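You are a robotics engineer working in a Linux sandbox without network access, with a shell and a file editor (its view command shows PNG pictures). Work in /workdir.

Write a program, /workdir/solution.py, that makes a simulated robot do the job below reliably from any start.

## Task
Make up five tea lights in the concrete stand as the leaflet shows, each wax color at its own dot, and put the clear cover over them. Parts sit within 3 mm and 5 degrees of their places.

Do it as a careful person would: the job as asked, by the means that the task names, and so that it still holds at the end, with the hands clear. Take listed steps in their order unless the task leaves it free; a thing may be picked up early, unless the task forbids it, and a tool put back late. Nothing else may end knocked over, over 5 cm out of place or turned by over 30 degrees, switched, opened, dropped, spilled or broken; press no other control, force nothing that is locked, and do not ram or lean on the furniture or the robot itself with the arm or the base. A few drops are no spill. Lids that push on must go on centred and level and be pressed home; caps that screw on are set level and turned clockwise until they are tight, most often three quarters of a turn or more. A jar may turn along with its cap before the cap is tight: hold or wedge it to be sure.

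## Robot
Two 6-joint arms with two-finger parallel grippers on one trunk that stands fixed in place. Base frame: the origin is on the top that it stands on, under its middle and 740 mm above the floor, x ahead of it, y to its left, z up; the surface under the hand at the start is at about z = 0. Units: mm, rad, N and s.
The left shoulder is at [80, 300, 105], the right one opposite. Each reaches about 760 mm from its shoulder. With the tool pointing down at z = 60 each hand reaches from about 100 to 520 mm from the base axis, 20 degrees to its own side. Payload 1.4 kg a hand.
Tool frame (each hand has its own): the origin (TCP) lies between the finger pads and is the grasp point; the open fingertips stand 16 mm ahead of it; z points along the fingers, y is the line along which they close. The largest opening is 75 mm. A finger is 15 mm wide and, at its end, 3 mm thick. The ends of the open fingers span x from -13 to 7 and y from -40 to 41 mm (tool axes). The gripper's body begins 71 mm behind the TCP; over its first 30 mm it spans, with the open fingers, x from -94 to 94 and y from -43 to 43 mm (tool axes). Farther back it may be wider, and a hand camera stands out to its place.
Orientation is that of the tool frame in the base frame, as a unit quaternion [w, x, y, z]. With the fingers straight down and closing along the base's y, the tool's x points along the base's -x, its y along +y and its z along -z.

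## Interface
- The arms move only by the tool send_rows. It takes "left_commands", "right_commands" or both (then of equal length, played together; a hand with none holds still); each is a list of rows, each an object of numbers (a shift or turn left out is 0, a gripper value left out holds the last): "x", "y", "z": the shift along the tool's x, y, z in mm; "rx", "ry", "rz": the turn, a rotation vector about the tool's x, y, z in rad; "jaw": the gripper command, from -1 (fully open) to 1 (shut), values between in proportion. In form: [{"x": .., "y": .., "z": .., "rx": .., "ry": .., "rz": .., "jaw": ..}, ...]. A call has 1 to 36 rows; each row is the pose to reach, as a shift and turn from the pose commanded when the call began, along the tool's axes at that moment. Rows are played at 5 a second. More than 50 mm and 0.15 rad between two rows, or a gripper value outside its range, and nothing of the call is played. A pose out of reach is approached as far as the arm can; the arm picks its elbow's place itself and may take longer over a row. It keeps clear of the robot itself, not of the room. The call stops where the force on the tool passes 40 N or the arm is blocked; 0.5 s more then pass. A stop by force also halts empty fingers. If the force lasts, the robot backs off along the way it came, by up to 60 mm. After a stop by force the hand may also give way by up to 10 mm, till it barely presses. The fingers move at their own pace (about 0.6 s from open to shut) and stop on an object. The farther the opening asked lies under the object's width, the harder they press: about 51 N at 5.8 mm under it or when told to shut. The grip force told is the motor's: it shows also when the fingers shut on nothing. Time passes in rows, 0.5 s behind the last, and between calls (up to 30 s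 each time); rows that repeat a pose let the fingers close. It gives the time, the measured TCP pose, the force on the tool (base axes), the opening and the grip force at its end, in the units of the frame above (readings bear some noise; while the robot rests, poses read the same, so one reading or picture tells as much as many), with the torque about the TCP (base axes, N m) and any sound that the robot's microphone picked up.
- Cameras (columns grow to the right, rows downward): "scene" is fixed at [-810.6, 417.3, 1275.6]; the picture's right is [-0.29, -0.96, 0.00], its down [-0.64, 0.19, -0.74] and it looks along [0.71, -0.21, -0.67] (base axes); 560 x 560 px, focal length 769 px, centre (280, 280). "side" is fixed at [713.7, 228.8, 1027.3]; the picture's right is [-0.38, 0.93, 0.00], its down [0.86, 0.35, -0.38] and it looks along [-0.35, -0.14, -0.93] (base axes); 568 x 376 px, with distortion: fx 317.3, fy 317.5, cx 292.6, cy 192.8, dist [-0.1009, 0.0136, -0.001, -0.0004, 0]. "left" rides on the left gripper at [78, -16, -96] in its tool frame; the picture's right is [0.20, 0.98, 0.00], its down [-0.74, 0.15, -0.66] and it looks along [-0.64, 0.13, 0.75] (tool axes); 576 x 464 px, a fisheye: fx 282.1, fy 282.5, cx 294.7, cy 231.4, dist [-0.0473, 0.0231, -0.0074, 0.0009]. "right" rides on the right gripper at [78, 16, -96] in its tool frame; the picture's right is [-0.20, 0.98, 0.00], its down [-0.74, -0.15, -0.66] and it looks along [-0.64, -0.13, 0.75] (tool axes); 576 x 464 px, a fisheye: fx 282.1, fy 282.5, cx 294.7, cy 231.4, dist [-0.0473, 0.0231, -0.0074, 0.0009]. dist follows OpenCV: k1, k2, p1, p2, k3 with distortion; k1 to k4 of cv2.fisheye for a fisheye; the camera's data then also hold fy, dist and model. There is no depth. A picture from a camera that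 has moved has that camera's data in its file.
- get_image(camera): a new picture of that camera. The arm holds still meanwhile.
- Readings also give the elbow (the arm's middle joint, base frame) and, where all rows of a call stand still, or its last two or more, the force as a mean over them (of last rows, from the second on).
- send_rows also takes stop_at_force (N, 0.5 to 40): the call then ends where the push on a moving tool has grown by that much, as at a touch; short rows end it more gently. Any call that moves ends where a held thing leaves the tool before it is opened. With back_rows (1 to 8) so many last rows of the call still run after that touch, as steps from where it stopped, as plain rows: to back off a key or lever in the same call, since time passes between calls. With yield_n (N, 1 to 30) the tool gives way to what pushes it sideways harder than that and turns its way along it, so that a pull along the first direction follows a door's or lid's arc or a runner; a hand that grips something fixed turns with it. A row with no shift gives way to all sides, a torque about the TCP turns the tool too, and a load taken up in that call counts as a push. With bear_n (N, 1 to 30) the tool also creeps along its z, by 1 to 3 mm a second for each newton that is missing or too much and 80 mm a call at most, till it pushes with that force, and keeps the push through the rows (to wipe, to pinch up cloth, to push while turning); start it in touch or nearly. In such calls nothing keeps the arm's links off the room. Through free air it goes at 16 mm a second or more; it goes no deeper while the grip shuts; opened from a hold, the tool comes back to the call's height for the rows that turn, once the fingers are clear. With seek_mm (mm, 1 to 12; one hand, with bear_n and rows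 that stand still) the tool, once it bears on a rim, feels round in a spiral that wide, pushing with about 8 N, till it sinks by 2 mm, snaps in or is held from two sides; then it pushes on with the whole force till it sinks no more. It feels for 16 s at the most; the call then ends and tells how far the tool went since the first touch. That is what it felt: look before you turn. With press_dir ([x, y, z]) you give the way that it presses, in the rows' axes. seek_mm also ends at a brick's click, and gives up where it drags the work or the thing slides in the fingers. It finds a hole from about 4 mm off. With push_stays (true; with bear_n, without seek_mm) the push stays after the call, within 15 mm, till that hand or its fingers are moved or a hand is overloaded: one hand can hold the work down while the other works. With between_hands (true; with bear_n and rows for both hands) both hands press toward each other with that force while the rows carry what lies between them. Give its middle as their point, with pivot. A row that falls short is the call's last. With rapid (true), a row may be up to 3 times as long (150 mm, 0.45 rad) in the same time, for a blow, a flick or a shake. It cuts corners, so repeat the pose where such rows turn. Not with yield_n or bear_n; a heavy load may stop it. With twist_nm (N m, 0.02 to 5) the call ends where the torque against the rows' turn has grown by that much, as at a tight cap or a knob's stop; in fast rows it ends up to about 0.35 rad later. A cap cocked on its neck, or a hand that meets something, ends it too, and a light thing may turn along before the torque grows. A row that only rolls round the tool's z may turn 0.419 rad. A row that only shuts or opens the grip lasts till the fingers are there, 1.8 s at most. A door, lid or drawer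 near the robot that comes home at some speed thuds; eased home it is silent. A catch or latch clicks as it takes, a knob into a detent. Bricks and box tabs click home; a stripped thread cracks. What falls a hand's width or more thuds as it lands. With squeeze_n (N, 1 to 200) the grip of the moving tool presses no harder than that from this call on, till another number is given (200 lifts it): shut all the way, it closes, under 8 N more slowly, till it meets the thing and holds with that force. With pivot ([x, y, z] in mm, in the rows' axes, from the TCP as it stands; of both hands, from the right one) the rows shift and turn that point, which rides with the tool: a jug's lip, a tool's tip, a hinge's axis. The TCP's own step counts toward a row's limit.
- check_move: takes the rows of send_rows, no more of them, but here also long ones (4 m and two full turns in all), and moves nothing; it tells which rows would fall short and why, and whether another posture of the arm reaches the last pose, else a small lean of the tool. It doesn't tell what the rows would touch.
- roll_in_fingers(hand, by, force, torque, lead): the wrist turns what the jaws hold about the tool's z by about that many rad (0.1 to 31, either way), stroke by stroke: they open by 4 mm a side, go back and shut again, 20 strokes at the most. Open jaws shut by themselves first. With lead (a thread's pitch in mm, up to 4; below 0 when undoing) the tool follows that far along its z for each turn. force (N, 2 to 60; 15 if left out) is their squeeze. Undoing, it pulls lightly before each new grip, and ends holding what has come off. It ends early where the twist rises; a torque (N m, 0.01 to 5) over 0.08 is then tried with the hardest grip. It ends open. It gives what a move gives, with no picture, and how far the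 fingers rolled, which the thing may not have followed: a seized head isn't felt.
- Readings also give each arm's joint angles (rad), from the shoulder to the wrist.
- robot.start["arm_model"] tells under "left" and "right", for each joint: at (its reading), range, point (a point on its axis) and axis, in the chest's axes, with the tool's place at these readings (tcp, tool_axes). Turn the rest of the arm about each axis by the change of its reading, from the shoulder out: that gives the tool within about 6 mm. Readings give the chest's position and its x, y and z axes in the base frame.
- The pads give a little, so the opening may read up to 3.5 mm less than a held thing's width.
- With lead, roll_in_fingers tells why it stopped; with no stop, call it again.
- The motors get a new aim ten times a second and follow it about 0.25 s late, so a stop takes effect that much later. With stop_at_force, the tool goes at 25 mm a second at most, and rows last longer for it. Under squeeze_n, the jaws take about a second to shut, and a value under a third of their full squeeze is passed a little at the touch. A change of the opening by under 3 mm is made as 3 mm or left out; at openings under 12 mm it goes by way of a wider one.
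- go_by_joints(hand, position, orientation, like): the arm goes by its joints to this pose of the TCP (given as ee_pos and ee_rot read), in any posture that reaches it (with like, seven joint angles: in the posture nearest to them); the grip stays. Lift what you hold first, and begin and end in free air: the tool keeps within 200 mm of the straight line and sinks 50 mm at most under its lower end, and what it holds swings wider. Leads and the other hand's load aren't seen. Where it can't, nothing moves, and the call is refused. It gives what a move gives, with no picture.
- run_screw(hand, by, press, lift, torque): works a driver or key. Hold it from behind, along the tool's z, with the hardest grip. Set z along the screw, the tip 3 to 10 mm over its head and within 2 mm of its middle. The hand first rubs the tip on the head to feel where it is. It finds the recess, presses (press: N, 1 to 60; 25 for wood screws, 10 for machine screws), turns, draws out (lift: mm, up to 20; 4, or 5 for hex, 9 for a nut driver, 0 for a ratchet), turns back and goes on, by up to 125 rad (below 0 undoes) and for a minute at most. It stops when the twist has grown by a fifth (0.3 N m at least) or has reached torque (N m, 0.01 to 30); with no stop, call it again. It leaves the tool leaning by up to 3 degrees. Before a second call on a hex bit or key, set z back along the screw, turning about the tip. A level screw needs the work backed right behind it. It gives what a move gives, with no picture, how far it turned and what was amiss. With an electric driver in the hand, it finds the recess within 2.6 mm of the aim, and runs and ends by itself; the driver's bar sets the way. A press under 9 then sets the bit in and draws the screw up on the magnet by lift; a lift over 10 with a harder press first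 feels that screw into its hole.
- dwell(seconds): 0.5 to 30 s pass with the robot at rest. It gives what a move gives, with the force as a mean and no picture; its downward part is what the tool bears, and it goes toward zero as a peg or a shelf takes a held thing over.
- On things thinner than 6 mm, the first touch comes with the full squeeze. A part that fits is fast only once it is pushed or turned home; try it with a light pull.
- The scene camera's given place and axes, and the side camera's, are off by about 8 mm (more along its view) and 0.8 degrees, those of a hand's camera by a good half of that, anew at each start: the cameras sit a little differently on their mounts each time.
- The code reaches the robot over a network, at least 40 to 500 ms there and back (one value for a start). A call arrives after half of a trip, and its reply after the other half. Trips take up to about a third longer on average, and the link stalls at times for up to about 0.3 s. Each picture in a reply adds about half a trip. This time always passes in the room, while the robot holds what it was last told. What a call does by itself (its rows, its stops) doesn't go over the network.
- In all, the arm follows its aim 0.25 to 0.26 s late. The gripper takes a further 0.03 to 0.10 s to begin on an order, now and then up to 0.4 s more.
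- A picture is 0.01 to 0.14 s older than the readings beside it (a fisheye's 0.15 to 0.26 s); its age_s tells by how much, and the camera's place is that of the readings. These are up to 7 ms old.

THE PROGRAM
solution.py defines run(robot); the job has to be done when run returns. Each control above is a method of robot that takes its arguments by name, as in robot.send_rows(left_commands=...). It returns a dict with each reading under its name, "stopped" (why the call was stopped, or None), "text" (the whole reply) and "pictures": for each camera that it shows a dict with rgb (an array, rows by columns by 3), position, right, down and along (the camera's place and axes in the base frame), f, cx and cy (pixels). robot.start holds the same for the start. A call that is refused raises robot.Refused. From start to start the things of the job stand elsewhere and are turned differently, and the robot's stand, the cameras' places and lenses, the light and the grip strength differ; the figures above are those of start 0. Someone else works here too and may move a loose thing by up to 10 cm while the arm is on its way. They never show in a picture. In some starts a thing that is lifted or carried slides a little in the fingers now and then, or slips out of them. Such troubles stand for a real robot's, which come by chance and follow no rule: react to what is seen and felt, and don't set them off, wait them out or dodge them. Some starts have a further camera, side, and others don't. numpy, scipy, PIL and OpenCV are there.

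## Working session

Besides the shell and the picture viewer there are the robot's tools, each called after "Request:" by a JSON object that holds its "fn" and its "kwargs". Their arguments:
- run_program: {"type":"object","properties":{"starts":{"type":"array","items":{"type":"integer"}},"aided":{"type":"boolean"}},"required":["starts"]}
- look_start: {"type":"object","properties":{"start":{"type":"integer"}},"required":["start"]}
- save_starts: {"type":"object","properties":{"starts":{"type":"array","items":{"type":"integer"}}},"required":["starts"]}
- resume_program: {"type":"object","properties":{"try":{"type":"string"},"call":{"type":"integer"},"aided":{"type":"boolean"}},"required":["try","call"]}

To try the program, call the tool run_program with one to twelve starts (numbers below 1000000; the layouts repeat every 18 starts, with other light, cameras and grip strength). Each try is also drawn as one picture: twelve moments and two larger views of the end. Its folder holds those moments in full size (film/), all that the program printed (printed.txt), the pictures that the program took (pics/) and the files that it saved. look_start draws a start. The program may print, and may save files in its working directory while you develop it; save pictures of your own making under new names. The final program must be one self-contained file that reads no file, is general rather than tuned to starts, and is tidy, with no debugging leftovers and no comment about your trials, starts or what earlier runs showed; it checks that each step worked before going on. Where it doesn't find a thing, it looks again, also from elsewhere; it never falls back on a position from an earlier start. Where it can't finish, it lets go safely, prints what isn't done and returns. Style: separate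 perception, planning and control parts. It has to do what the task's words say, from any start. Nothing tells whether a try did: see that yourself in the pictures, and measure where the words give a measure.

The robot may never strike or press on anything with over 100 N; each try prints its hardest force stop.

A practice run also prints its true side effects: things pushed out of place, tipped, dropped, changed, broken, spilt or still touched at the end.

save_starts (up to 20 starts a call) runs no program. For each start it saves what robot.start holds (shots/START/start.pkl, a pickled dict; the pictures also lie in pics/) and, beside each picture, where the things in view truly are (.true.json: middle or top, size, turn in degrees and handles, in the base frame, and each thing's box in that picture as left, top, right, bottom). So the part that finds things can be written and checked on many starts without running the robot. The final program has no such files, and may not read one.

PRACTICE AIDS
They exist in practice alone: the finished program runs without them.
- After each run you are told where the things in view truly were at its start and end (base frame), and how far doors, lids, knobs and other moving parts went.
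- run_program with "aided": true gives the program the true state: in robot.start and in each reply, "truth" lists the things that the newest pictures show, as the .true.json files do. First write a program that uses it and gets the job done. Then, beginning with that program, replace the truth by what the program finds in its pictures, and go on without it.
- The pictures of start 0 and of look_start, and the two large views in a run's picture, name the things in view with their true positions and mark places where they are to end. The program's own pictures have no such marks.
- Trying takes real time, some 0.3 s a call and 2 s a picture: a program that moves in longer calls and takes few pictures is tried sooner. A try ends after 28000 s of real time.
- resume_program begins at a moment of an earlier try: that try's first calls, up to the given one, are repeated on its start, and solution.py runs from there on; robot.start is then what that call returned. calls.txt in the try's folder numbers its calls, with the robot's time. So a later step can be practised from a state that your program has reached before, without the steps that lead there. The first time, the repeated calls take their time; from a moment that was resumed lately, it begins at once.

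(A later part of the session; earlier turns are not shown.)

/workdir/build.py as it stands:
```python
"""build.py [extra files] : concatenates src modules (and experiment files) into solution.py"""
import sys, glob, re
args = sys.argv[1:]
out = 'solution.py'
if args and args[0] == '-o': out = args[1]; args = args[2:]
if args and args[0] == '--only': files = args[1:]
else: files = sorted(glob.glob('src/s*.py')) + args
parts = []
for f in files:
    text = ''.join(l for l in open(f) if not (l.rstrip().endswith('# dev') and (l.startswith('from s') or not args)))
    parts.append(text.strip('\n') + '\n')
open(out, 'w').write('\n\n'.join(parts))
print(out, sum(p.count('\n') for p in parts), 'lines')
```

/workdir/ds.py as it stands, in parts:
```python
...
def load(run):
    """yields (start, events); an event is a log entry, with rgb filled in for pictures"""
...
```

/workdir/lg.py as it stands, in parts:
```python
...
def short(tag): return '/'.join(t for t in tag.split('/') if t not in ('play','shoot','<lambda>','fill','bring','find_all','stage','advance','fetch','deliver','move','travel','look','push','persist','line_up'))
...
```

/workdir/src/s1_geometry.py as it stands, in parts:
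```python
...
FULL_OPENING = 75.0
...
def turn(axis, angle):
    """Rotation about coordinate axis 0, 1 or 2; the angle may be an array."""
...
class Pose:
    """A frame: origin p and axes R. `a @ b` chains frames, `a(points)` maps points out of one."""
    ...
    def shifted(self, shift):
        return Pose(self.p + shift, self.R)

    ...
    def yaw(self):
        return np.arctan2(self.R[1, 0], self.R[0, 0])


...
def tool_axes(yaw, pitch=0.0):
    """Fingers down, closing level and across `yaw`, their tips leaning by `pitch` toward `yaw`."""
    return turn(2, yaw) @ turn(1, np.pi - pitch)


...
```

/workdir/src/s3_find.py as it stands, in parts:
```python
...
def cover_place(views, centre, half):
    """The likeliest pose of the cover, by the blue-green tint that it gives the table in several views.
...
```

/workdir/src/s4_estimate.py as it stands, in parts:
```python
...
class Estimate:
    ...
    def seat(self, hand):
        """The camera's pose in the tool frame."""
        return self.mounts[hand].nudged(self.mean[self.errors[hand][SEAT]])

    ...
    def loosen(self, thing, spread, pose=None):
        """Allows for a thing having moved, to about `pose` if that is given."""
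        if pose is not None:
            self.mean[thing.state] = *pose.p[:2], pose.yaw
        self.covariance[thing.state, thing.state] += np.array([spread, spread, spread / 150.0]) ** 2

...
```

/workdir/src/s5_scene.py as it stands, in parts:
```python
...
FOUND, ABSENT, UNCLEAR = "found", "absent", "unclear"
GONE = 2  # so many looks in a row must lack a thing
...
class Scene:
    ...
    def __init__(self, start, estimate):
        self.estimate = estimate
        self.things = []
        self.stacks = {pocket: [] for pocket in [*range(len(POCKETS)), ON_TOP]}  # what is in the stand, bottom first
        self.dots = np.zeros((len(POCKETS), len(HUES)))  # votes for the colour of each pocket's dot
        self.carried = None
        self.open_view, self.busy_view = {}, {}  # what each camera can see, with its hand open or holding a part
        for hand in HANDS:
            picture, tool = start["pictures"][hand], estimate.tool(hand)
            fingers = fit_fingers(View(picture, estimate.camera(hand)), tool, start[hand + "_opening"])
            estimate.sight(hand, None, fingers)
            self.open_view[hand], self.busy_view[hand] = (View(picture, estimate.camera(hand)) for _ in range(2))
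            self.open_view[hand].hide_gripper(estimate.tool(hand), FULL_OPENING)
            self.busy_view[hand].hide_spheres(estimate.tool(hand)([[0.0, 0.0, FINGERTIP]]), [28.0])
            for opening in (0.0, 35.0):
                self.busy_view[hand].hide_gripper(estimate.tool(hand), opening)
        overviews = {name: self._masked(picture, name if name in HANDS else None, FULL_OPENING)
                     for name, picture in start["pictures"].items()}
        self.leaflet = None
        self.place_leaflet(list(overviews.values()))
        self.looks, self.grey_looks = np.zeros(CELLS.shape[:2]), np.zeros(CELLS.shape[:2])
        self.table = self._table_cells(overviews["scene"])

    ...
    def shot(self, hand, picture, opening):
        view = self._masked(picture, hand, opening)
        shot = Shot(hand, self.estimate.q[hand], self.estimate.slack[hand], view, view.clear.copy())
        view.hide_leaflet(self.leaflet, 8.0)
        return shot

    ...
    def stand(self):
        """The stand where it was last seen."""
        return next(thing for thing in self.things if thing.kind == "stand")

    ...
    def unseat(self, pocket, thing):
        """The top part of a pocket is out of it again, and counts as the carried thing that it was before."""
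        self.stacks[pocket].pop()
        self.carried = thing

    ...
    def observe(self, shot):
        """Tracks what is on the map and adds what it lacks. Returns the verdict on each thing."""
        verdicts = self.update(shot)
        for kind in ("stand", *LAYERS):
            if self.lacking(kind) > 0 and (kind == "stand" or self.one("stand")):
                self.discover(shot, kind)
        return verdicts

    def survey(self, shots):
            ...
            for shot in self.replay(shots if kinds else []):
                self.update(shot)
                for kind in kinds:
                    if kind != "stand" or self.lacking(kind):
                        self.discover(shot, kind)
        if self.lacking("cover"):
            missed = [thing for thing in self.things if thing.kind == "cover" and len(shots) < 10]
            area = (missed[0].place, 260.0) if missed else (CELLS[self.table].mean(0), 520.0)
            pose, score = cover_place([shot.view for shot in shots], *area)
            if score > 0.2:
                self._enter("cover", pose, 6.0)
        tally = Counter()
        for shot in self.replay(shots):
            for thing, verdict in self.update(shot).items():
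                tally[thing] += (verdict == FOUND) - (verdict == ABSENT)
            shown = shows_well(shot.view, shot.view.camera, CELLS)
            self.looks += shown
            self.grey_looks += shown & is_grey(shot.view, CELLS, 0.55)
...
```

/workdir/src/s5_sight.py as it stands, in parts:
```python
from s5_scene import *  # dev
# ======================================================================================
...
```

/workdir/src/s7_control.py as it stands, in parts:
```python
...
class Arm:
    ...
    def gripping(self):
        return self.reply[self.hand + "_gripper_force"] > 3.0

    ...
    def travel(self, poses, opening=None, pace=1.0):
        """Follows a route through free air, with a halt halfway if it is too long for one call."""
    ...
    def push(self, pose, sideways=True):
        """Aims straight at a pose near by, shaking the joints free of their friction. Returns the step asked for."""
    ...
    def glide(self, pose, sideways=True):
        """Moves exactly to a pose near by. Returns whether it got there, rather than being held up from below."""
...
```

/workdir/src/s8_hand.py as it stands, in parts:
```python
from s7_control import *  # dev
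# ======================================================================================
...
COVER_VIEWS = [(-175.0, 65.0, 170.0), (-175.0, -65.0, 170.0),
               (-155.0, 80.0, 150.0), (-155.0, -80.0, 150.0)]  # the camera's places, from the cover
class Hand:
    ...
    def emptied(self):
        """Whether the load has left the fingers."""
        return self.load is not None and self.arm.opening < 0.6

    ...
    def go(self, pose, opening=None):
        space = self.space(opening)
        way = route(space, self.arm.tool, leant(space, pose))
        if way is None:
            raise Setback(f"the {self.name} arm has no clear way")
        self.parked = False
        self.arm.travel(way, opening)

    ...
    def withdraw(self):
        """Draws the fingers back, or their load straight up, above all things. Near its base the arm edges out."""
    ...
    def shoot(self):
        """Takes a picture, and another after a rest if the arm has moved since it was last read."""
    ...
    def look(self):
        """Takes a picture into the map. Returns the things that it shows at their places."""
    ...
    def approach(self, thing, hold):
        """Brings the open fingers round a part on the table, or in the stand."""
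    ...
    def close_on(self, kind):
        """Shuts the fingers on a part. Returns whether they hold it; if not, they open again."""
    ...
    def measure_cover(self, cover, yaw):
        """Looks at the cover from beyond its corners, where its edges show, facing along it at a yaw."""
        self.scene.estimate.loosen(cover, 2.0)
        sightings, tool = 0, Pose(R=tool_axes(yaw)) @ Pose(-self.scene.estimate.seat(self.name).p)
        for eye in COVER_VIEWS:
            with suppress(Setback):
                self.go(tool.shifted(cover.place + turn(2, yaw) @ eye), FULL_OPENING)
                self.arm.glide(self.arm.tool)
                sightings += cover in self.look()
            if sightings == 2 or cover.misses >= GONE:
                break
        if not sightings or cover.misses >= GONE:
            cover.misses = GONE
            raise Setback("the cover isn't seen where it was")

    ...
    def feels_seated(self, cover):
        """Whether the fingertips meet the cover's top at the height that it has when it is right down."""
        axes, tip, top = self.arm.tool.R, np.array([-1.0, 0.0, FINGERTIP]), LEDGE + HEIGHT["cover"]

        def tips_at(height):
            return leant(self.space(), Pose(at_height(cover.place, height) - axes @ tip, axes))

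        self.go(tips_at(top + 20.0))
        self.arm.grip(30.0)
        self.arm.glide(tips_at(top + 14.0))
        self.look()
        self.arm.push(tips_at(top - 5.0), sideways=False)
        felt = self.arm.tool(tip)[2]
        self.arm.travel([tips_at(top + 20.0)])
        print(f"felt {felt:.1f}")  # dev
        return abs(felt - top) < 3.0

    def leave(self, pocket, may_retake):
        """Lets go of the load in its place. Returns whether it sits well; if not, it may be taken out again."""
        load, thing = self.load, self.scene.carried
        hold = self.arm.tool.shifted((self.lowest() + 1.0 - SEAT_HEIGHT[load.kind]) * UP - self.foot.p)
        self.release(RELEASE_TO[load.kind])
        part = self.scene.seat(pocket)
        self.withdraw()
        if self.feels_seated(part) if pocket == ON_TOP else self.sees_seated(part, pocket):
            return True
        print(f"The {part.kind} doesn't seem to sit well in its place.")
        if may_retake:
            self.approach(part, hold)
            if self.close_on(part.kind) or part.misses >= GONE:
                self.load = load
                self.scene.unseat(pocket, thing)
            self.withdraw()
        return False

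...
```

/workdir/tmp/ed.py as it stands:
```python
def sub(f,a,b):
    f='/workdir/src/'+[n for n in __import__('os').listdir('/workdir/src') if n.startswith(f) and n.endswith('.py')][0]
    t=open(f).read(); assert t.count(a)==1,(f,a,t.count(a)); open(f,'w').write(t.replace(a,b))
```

```bash
cd /workdir && cat runs/034_start186/printed.txt | cut -c1-150; python3 lg.py 34_186 356 400 | cut -c1-150
```

```text
#141 swinging
#359 Setback: the left arm was stopped on its way (stopped in row 8 (left hand): the held thing left the tool; the commanded pose is now the measured 
#371 The wax has slipped out over its place.
#379 The wax doesn't seem to sit well in its place.
#524 top 4.3 1.0
#549 felt 51.0
#550 [550 calls 1281s cpu 88s 704MB vm]
356    PIC pick/approach/sight
357 l pick/grasp/close_on/grip 6 [0. 0. 0.] tcp [367.6  75.5  28.8] p3 op 35.4 g 6.8 F [0.1, 0.2, 0.0] 
358    PIC pick/sight
359 l pick/take_up/withdraw 8 [  0.4   0.8 -53.2] tcp [367.4  75.4  80. ] p3 op 22.2 g 0.2 F [8.9, -4.5, 2.3] stopped in row 8 (left hand): the held t
360 l recover/grip 2 [0. 0. 0.] tcp [367.6  75.7  80. ] p3 op 4.4 g 0.1 F [1.4, -1.0, -0.3] 
361 r recover/grip 2 [0. 0. 0.] tcp [ 261.8 -288.9  170.6] p7 op 13.2 g 0.0 F [-0.5, 0.1, 0.7] 
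362 l find/survey/go 14 [-44.9 -88.5 -65.3] tcp [348.5 -18.5 138.6] p15 op 0.0 g 28.3 F [3.4, -2.0, 2.4] 
363    PIC find/survey
364 l find/survey/go 11 [ 1.1  0.2 -0.1] tcp [346.3 -20.1 137.4] p15 op 0.0 g 28.8 F [2.1, -2.1, 2.4] 
365    PIC find/survey
366 l find/survey/go 20 [-1.6 -4.  -1.1] tcp [348.1 -18.5 138.4] p15 op 0.0 g 28.3 F [1.1, 0.5, -0.5] 
367    PIC find/survey
368 l find/survey/go 14 [92.5 19.7 -2.6] tcp [406.1  46.  140.3] p16 op 0.0 g 28.9 F [-2.0, 0.9, -1.3] 
369    PIC find/survey
370 l put_in/go 20 [ -12.7 -127.    44.1] tcp [312.6 -16.9  82.1] p3 op 0.0 g 29.1 F [0.9, -1.6, 0.2] 
371 l dropped_into/grip 2 [0. 0. 0.] tcp [312.6 -16.9  82.1] p3 op 0.0 g 29.1 F [1.0, -1.3, 1.0] 
372 l leave/release/grip 2 [0. 0. 0.] tcp [313.  -17.5  82.5] p3 op 43.3 g 0.0 F [1.2, -1.3, 0.0] 
373    PIC leave/sees_seated
374 l leave/sees_seated/go 6 [ 12.7 -15.8  -7.3] tcp [307.1   0.7  88.4] p3 op 75.0 g 0.0 F [0.7, -3.6, 0.0] 
375 l leave/sees_seated/glide 13 [-2.5 -1.5  1.7] tcp [307.5   1.3  87.8] p3 op 75.0 g 0.1 F [-1.5, 0.9, -0.4] 
376    PIC leave/sees_seated
377 l leave/sees_seated/go 8 [ 3.2 31.3 -1.7] tcp [330.3 -19.9  91.7] p3 op 75.0 g 0.2 F [-1.3, 1.7, -1.1] 
378 l leave/sees_seated/glide 13 [-1.8 -0.2 -1.6] tcp [329.1 -20.1  92.3] p3 op 75.0 g 0.0 F [1.1, -1.3, -0.5] 
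379    PIC leave/sees_seated
380 l leave/approach/go 6 [-12.9 -13.3  12.1] tcp [313.6 -18.1  77.9] p3 op 49.9 g 0.1 F [1.7, -2.0, 1.0] 
381    PIC leave/approach/sight
382 l leave/approach/glide 13 [-0.4 -1.  25.2] tcp [312.3 -18.9  53.9] p3 op 49.9 g 0.1 F [0.8, -0.5, -0.1] 
383    PIC leave/approach/sight
384 l leave/approach/glide 13 [ 0.6 -0.1  2.2] tcp [311.9 -19.1  50.6] p3 op 49.9 g 0.1 F [-0.8, 1.8, -0.4] 
385    PIC leave/approach/sight
386 l leave/close_on/grip 6 [0. 0. 0.] tcp [312.8 -19.3  51.1] p3 op 1.5 g 8.3 F [0.0, 0.0, 0.4] 
387 l leave/close_on/grip 2 [0. 0. 0.] tcp [312.6 -19.1  51. ] p3 op 49.5 g 0.1 F [-0.4, 0.2, -0.1] 
388 l leave/withdraw 6 [  0.4   1.2 -30.1] tcp [312.  -18.7  77.8] p3 op 49.5 g 0.1 F [-0.5, 0.6, -1.2] 
389 l set_down/put_down/go 30 [171.6 -43.6  10.1] tcp [398.5 123.6  80.5] p3 op 49.5 g 0.0 F [-1.9, 0.5, 0.5] 
390    PIC set_down/put_down
391 l set_down/put_down/glide 15 [-0.5  0.4 42. ] tcp [399.1 125.1  35.6] p3 op 49.5 g 0.1 F [1.2, -0.9, -0.3] 
392 l set_down/put_down/glide 13 [0.2 0.1 6.7] tcp [398.2 124.6  29.3] p3 op 49.5 g 0.1 F [0.5, 0.2, 0.4] 
393 l set_down/put_down/release/grip 2 [0. 0. 0.] tcp [398.2 124.6  29.3] p3 op 49.5 g 0.0 F [-0.1, 0.1, 0.5] 
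394 l set_down/put_down/withdraw 7 [ -0.7  -0.9 -39.8] tcp [398.6 124.4  67. ] p3 op 49.5 g 0.0 F [3.8, -2.0, -0.7] 
395    PIC set_down/put_down
396 l pick/approach/go 7 [0.5 0.8 2.6] tcp [399.3 124.3  66.2] p3 op 49.5 g 0.1 F [1.4, -1.4, -0.1] 
397    PIC pick/approach/sight
398    PIC pick/approach/sight
399 l pick/approach/glide 17 [  6.9 -63.7  24.9] tcp [365.5  73.4  42. ] p3 op 49.5 g 0.1 F [0.9, -1.2, 0.6] 
400    PIC pick/approach/sight
```

```bash
cd /workdir && cat > tmp/gf.py <<'E'
import sys,glob
sys.path.insert(0,'/workdir')
from lg import *
from collections import defaultdict
D=defaultdict(list)
for d in sorted(glob.glob('/workdir/runs/03[1-4]_start*')):
    s,log=load(d); B=None
    for e in log:
        if e['name']=='send_rows' and B and B['load'] and 'release' not in e['tag']:
            h='left' if 'left_commands' in e['args'] else 'right'
            if 'park' in e['tag'] or ('recover' in e['tag']) or 'survey' in e['tag']: 
                pass
            else:
                r=e['reply']; D[B['load'][0]].append((r[h+'_gripper_force'],r[h+'_opening'],d[-12:],e['no'],short(e['tag'])))
        B=e.get('after',B)
for k,v in D.items():
    g=np.array([x[0] for x in v]); o=np.array([x[1] for x in v]); print(k,len(v),np.percentile(g,[0,1,5,50,99]).round(1),np.percentile(o,[0,1,50,99,100]))
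    for x in sorted(v)[:14]:
        if x[0]<5: print('  ',x)
E
python3 tmp/gf.py
```

```text
cup 1615 [ 3.8  5.1  6.5  9.2 27.9] [0.  2.2 3.1 4.4 4.8]
   (3.8, 2.9, '033_start171', 105, 'put_in/glide')
   (3.9, 2.9, '033_start171', 107, 'put_in/glide')
   (4.0, 2.9, '033_start171', 103, 'put_in/go')
   (4.4, 2.9, '033_start171', 101, 'pick/take_up/withdraw')
   (4.4, 3.2, '032_start151', 56, 'pick/take_up/withdraw')
   (4.4, 3.6, '033_start172', 96, 'put_in/glide')
   (4.7, 3.3, '033_start163', 94, 'put_in/glide')
   (4.7, 3.5, '032_start151', 172, 'put_in/glide')
   (4.7, 3.6, '033_start172', 98, 'put_in/glide')
   (4.8, 3.5, '034_start187', 62, 'put_in/glide')
wick 1403 [ 6.3  6.7  7.1  8.5 39.4] [1.  1.1 1.4 1.7 2. ]
wax 1269 [ 0.   4.7  5.3  7.2 11.6] [ 0.   34.37 35.2  35.6  49.5 ]
   (0.0, 2.4, '034_start184', 472, 'put_in/go')
   (0.0, 15.2, '031_start141', 322, 'pick/take_up/withdraw')
   (0.0, 49.5, '034_start186', 389, 'set_down/put_down/go')
   (0.1, 2.2, '031_start145', 387, 'put_in/go')
   (0.1, 14.8, '032_start153', 370, 'pick/take_up/withdraw')
   (0.1, 49.5, '034_start186', 388, 'leave/withdraw')
   (0.1, 49.5, '034_start186', 391, 'set_down/put_down/glide')
   (0.1, 49.5, '034_start186', 392, 'set_down/put_down/glide')
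   (0.2, 22.2, '034_start186', 359, 'pick/take_up/withdraw')
   (4.5, 35.5, '032_start152', 366, 'put_in/go')
   (4.6, 34.9, '034_start181', 533, 'put_in/glide')
   (4.7, 34.7, '032_start158', 472, 'dropped_into/grip')
   (4.7, 35.4, '031_start144', 459, 'put_in/go')
   (4.7, 35.4, '031_start144', 471, 'put_in/glide')
cover 492 [ 0.  10.8 13.  16.2 17.9] [19.9 57.6 57.7 58.  58. ]
   (0.0, 19.9, '034_start181', 555, 'dropped_into/grip')
   (0.0, 44.0, '031_start135', 410, 'pick_cover/take_up/withdraw')
   (0.1, 28.3, '034_start181', 635, 'pick_cover/take_up/withdraw')
   (0.1, 34.7, '034_start181', 554, 'put_cover/go')
```

```bash
cd /workdir/tmp && cat > e1.py <<'E'
from ed import sub
sub('s7_control','''_gripper_force"] > 3.0''','''_gripper_force"] > 1.5''')
sub('s8_hand','''        """Whether the load has left the fingers."""
        return self.load is not None and self.arm.opening < 0.6''','''        """Whether the load has left the fingers: they are shut, or press on nothing."""
        return self.load is not None and (self.arm.opening < 0.6 or not self.arm.gripping)''')
sub('s8_hand','''        """Looks at the cover from beyond its corners, where its edges show, facing along it at a yaw."""
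        self.scene.estimate.loosen(cover, 2.0)
        sightings, tool = 0, Pose(R=tool_axes(yaw)) @ Pose(-self.scene.estimate.seat(self.name).p)
        for eye in COVER_VIEWS:
            with suppress(Setback):
                self.go(tool.shifted(cover.place + turn(2, yaw) @ eye), FULL_OPENING)
                self.arm.glide(self.arm.tool)
                sightings += cover in self.look()
            if sightings == 2 or cover.misses >= GONE:
                break
        if not sightings or cover.misses >= GONE:
            cover.misses = GONE
            raise Setback''','''        """Looks at the cover from beyond its corners, where its edges show; at best facing along it at a yaw."""
        scene, shots, sightings = self.scene, [], 0
        scene.estimate.loosen(cover, 2.0)
        for angle, eye in itertools.product((yaw, yaw + np.pi), COVER_VIEWS):
            if sightings == 2 or cover.misses >= GONE or len(shots) == len(COVER_VIEWS):
                break
            camera = Pose(cover.place + turn(2, angle) @ eye, tool_axes(angle))
            with suppress(Setback):
                self.go(camera @ Pose(-scene.estimate.seat(self.name).p), FULL_OPENING)
                self.arm.glide(self.arm.tool)
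                shots.append(self.shoot())
                sightings += scene.observe(shots[-1])[cover] == FOUND
        if not sightings or cover.misses >= GONE:
            cover.misses, scene.clues = GONE, shots
            raise Setback''')
sub('s8_hand','''        self.arm.push(tips_at(top - 5.0), sideways=False)
        felt = self.arm.tool(tip)[2]
        self.arm.travel([tips_at(top + 20.0)])
        print(f"felt {felt:.1f}")  # dev
        return abs(felt - top) < 3.0
''','''        self.arm.push(tips_at(top - 7.0), sideways=False)
        felt = self.arm.tool(tip)[2]
        self.arm.travel([tips_at(top + 20.0)])
        print(f"felt {felt:.1f}")  # dev
        cover.misses = GONE if felt < top - 4.5 else 0
        return felt < top + 3.0 and not cover.misses

    def retake(self, part, hold):
        """Shuts the fingers on a part in the stand. Returns whether they hold it, or it isn't there."""
        if part.kind == "cover" and part.misses:
            return True
        self.approach(part, hold)
        return self.close_on(part.kind) or part.misses >= GONE
''')
sub('s8_hand','''            self.approach(part, hold)
            if self.close_on(part.kind) or part.misses >= GONE:
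                self.load = load
                self.scene.unseat(pocket, thing)
            self.withdraw()
        return False''','''            if self.retake(part, hold):
                self.load = load
                self.scene.unseat(pocket, thing)
            self.withdraw()
            self.look()
        return False''')
sub('s5_scene','''        self.carried = None
        self.open_view''','''        self.carried = None
        self.clues = []  # close shots of where the cover was missed, to go with the next search for it
        self.open_view''')
sub('s5_scene','''            pose, score = cover_place([shot.view for shot in shots], *area)
''','''            pose, score = cover_place([shot.view for shot in shots + self.clues], *area)
            self.clues = []
''')
E
python3 e1.py; cd ..; grep -n "gripping" src/*.py; grep -n "def facing" -A4 src/*.py; grep -n "class Thing" -A45 src/s4_estimate.py
```

```text
src/s7_control.py:72:    def gripping(self):
src/s8_hand.py:38:        return self.load is not None and (self.arm.opening < 0.6 or not self.arm.gripping)
src/s8_hand.py:337:        elif not self.load and self.arm.gripping:
src/s1_geometry.py:151:def facing(tool):
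src/s1_geometry.py-152-    """The `yaw` of tool_axes that a tool pose has."""
src/s1_geometry.py-153-    return np.arctan2(-tool.R[0, 1], tool.R[1, 1])
src/s1_geometry.py-154-
src/s1_geometry.py-155-
18:class Thing:
19-    """A part of the job. Its x, y and yaw are kept by the estimate, counted from the stand if it sits in that."""
20-    kind: str
21-    state: np.ndarray
22-    estimate: object = field(repr=False)
23-    stand: object = None
24-    votes: np.ndarray = field(default_factory=lambda: np.zeros(len(HUES)))  # for each wax colour
25-    hits: float = 0.0  # how well it has been seen; a look from 200 mm counts one
26-    misses: int = 0  # how many of the latest looks lacked it
27-    tried: list = field(default_factory=list)  # hands and holds that failed to take it from its place
28-
29-    @property
30-    def states(self):
31-        return np.r_[self.state, self.stand.state] if self.stand else self.state
32-
33-    @property
34-    def faint(self):
35-        """Whether its edges are too easily mistaken to tell of anything but its own place."""
36-        return self.kind == "cover" or (self.kind == "wick" and self.stand is not None)
37-
38-    @property
39-    def lift(self):
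40-        return SEAT_HEIGHT[self.kind] * UP if self.stand else 0.0 * UP
41-
42-    @property
43-    def pose(self):
44-        own = on_table(*self.estimate.mean[self.state]).shifted(self.lift)
45-        return self.stand.pose @ own if self.stand else own
46-
47-    @property
48-    def place(self):
49-        return self.pose.p
50-
51-
52-class Estimate:
53-    """Extended Kalman filter over both arms' errors and the places of things, fed by hand cameras."""
54-
55-    def __init__(self, readings, cameras):
56-        self.mean = np.tile(USUAL_ERRORS, 2)
57-        self.covariance = np.diag(np.tile(ERROR_SPREAD, 2) ** 2)
58-        self.errors = {hand: np.arange(len(USUAL_ERRORS)) + k * len(USUAL_ERRORS) for k, hand in enumerate(HANDS)}
59-        self.lenses = cameras
60-        self.mounts = {hand: readings[hand].inverse() @ cameras[hand].pose for hand in HANDS}
61-        self.q = {hand: inverse(hand, readings[hand]) for hand in HANDS}
62-        self.slack = dict.fromkeys(HANDS, 0.0)
63-
```

```bash
cd /workdir/tmp && cat > e2.py <<'E'
from ed import sub
sub('s8_hand','''            camera = Pose(cover.place + turn(2, angle) @ eye, tool_axes(angle))
            with suppress(Setback):
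                self.go(camera @ Pose(-scene.estimate.seat(self.name).p), FULL_OPENING)
''','''            tool = Pose(turn(2, angle) @ eye, tool_axes(angle)) @ Pose(-scene.estimate.seat(self.name).p)
            with suppress(Setback):
                self.go(tool.shifted(cover.place), FULL_OPENING)
''')
E
python3 e2.py; cd ..; python3 build.py exp/dev.py; python3 -c "import ast;ast.parse(open('solution.py').read())"; mkdir -p bak/c18; cp src/*.py bak/c18/; cat exp/dev.py
```

```text
solution.py 2603 lines
import pickle, time, sys, traceback, os
class Recorder:
    """dev only: records replies (without pixels), the call stack and the program's beliefs"""
    def __init__(s, robot): s._r = robot; s.start = robot.start; s.Refused = robot.Refused; s.log = []; s.job = None
    def __getattr__(s, name):
        f = getattr(s._r, name)
        def call(**k):
            stack = []; fr = sys._getframe(1)
            while fr and fr.f_code.co_name != 'run': stack.append(fr.f_code.co_name); fr = fr.f_back
            if s.log and s.job: s.log[-1]['after'] = belief(s.job)
            t = time.time(); r = f(**k)
            slim = {n: v for n, v in r.items() if n not in ('pictures', 'text')}
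            slim['pictures'] = {c: {n: v for n, v in p.items() if n != 'rgb'} for c, p in r.get('pictures', {}).items()}
            s.log.append(dict(name=name, args=k, reply=slim, tag='/'.join(stack[::-1]), t=t, dt=time.time() - t, cpu=time.process_time(), text=r.get('text', '') if r.get('stopped') else '')); return r
        return call
    def save(s): pickle.dump((s.start, s.log), open('rec.pkl', 'wb'))
def belief(job):
    sc = job.scene; e = sc.estimate; P = lambda T: (T.p, T.R)
    return dict(tool={h: P(e.tool(h)) for h in HANDS}, cam={h: P(e.camera(h).pose) for h in HANDS}, filled=list(sc.filled), leaflet=P(sc.leaflet),
                things=[(t.kind, list(HUES)[t.votes.argmax()] if t.kind == 'wax' else None, np.r_[t.place[:2], t.pose.yaw], t.hits, t.misses) for t in sc.things],
                seated=[(t.kind, P(t.pose), e.mean[t.state].copy(), t.hits, t.misses) for t in sc.seated], doubt={h: job.hands[h].arm.doubt for h in HANDS},
                load=next(((h.load.kind, P(h.load.seen)) for h in job.hands.values() if h.load), None), opening={h: job.hands[h].arm.opening for h in HANDS})
_run, _init = run, Job.__init__
def run(robot):
    robot = Recorder(robot)
    def init(job, r): _init(job, r); robot.job = job
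    Job.__init__ = init
    import builtins; globals()['print'] = lambda *a, **k: builtins.print(f'#{len(robot.log)}', *a, **k)
    t = time.time()
    try: _run(robot)
    except Exception: traceback.print_exc(limit=-4, file=sys.stdout)
    finally:
        if robot.log and robot.job: robot.log[-1]['after'] = belief(robot.job)
        robot.save(); import resource
        print(f'[{len(robot.log)} calls {time.time() - t:.0f}s cpu {time.process_time():.0f}s {resource.getrusage(0).ru_maxrss >> 10}MB {os.uname().nodename[:6]}]')
```

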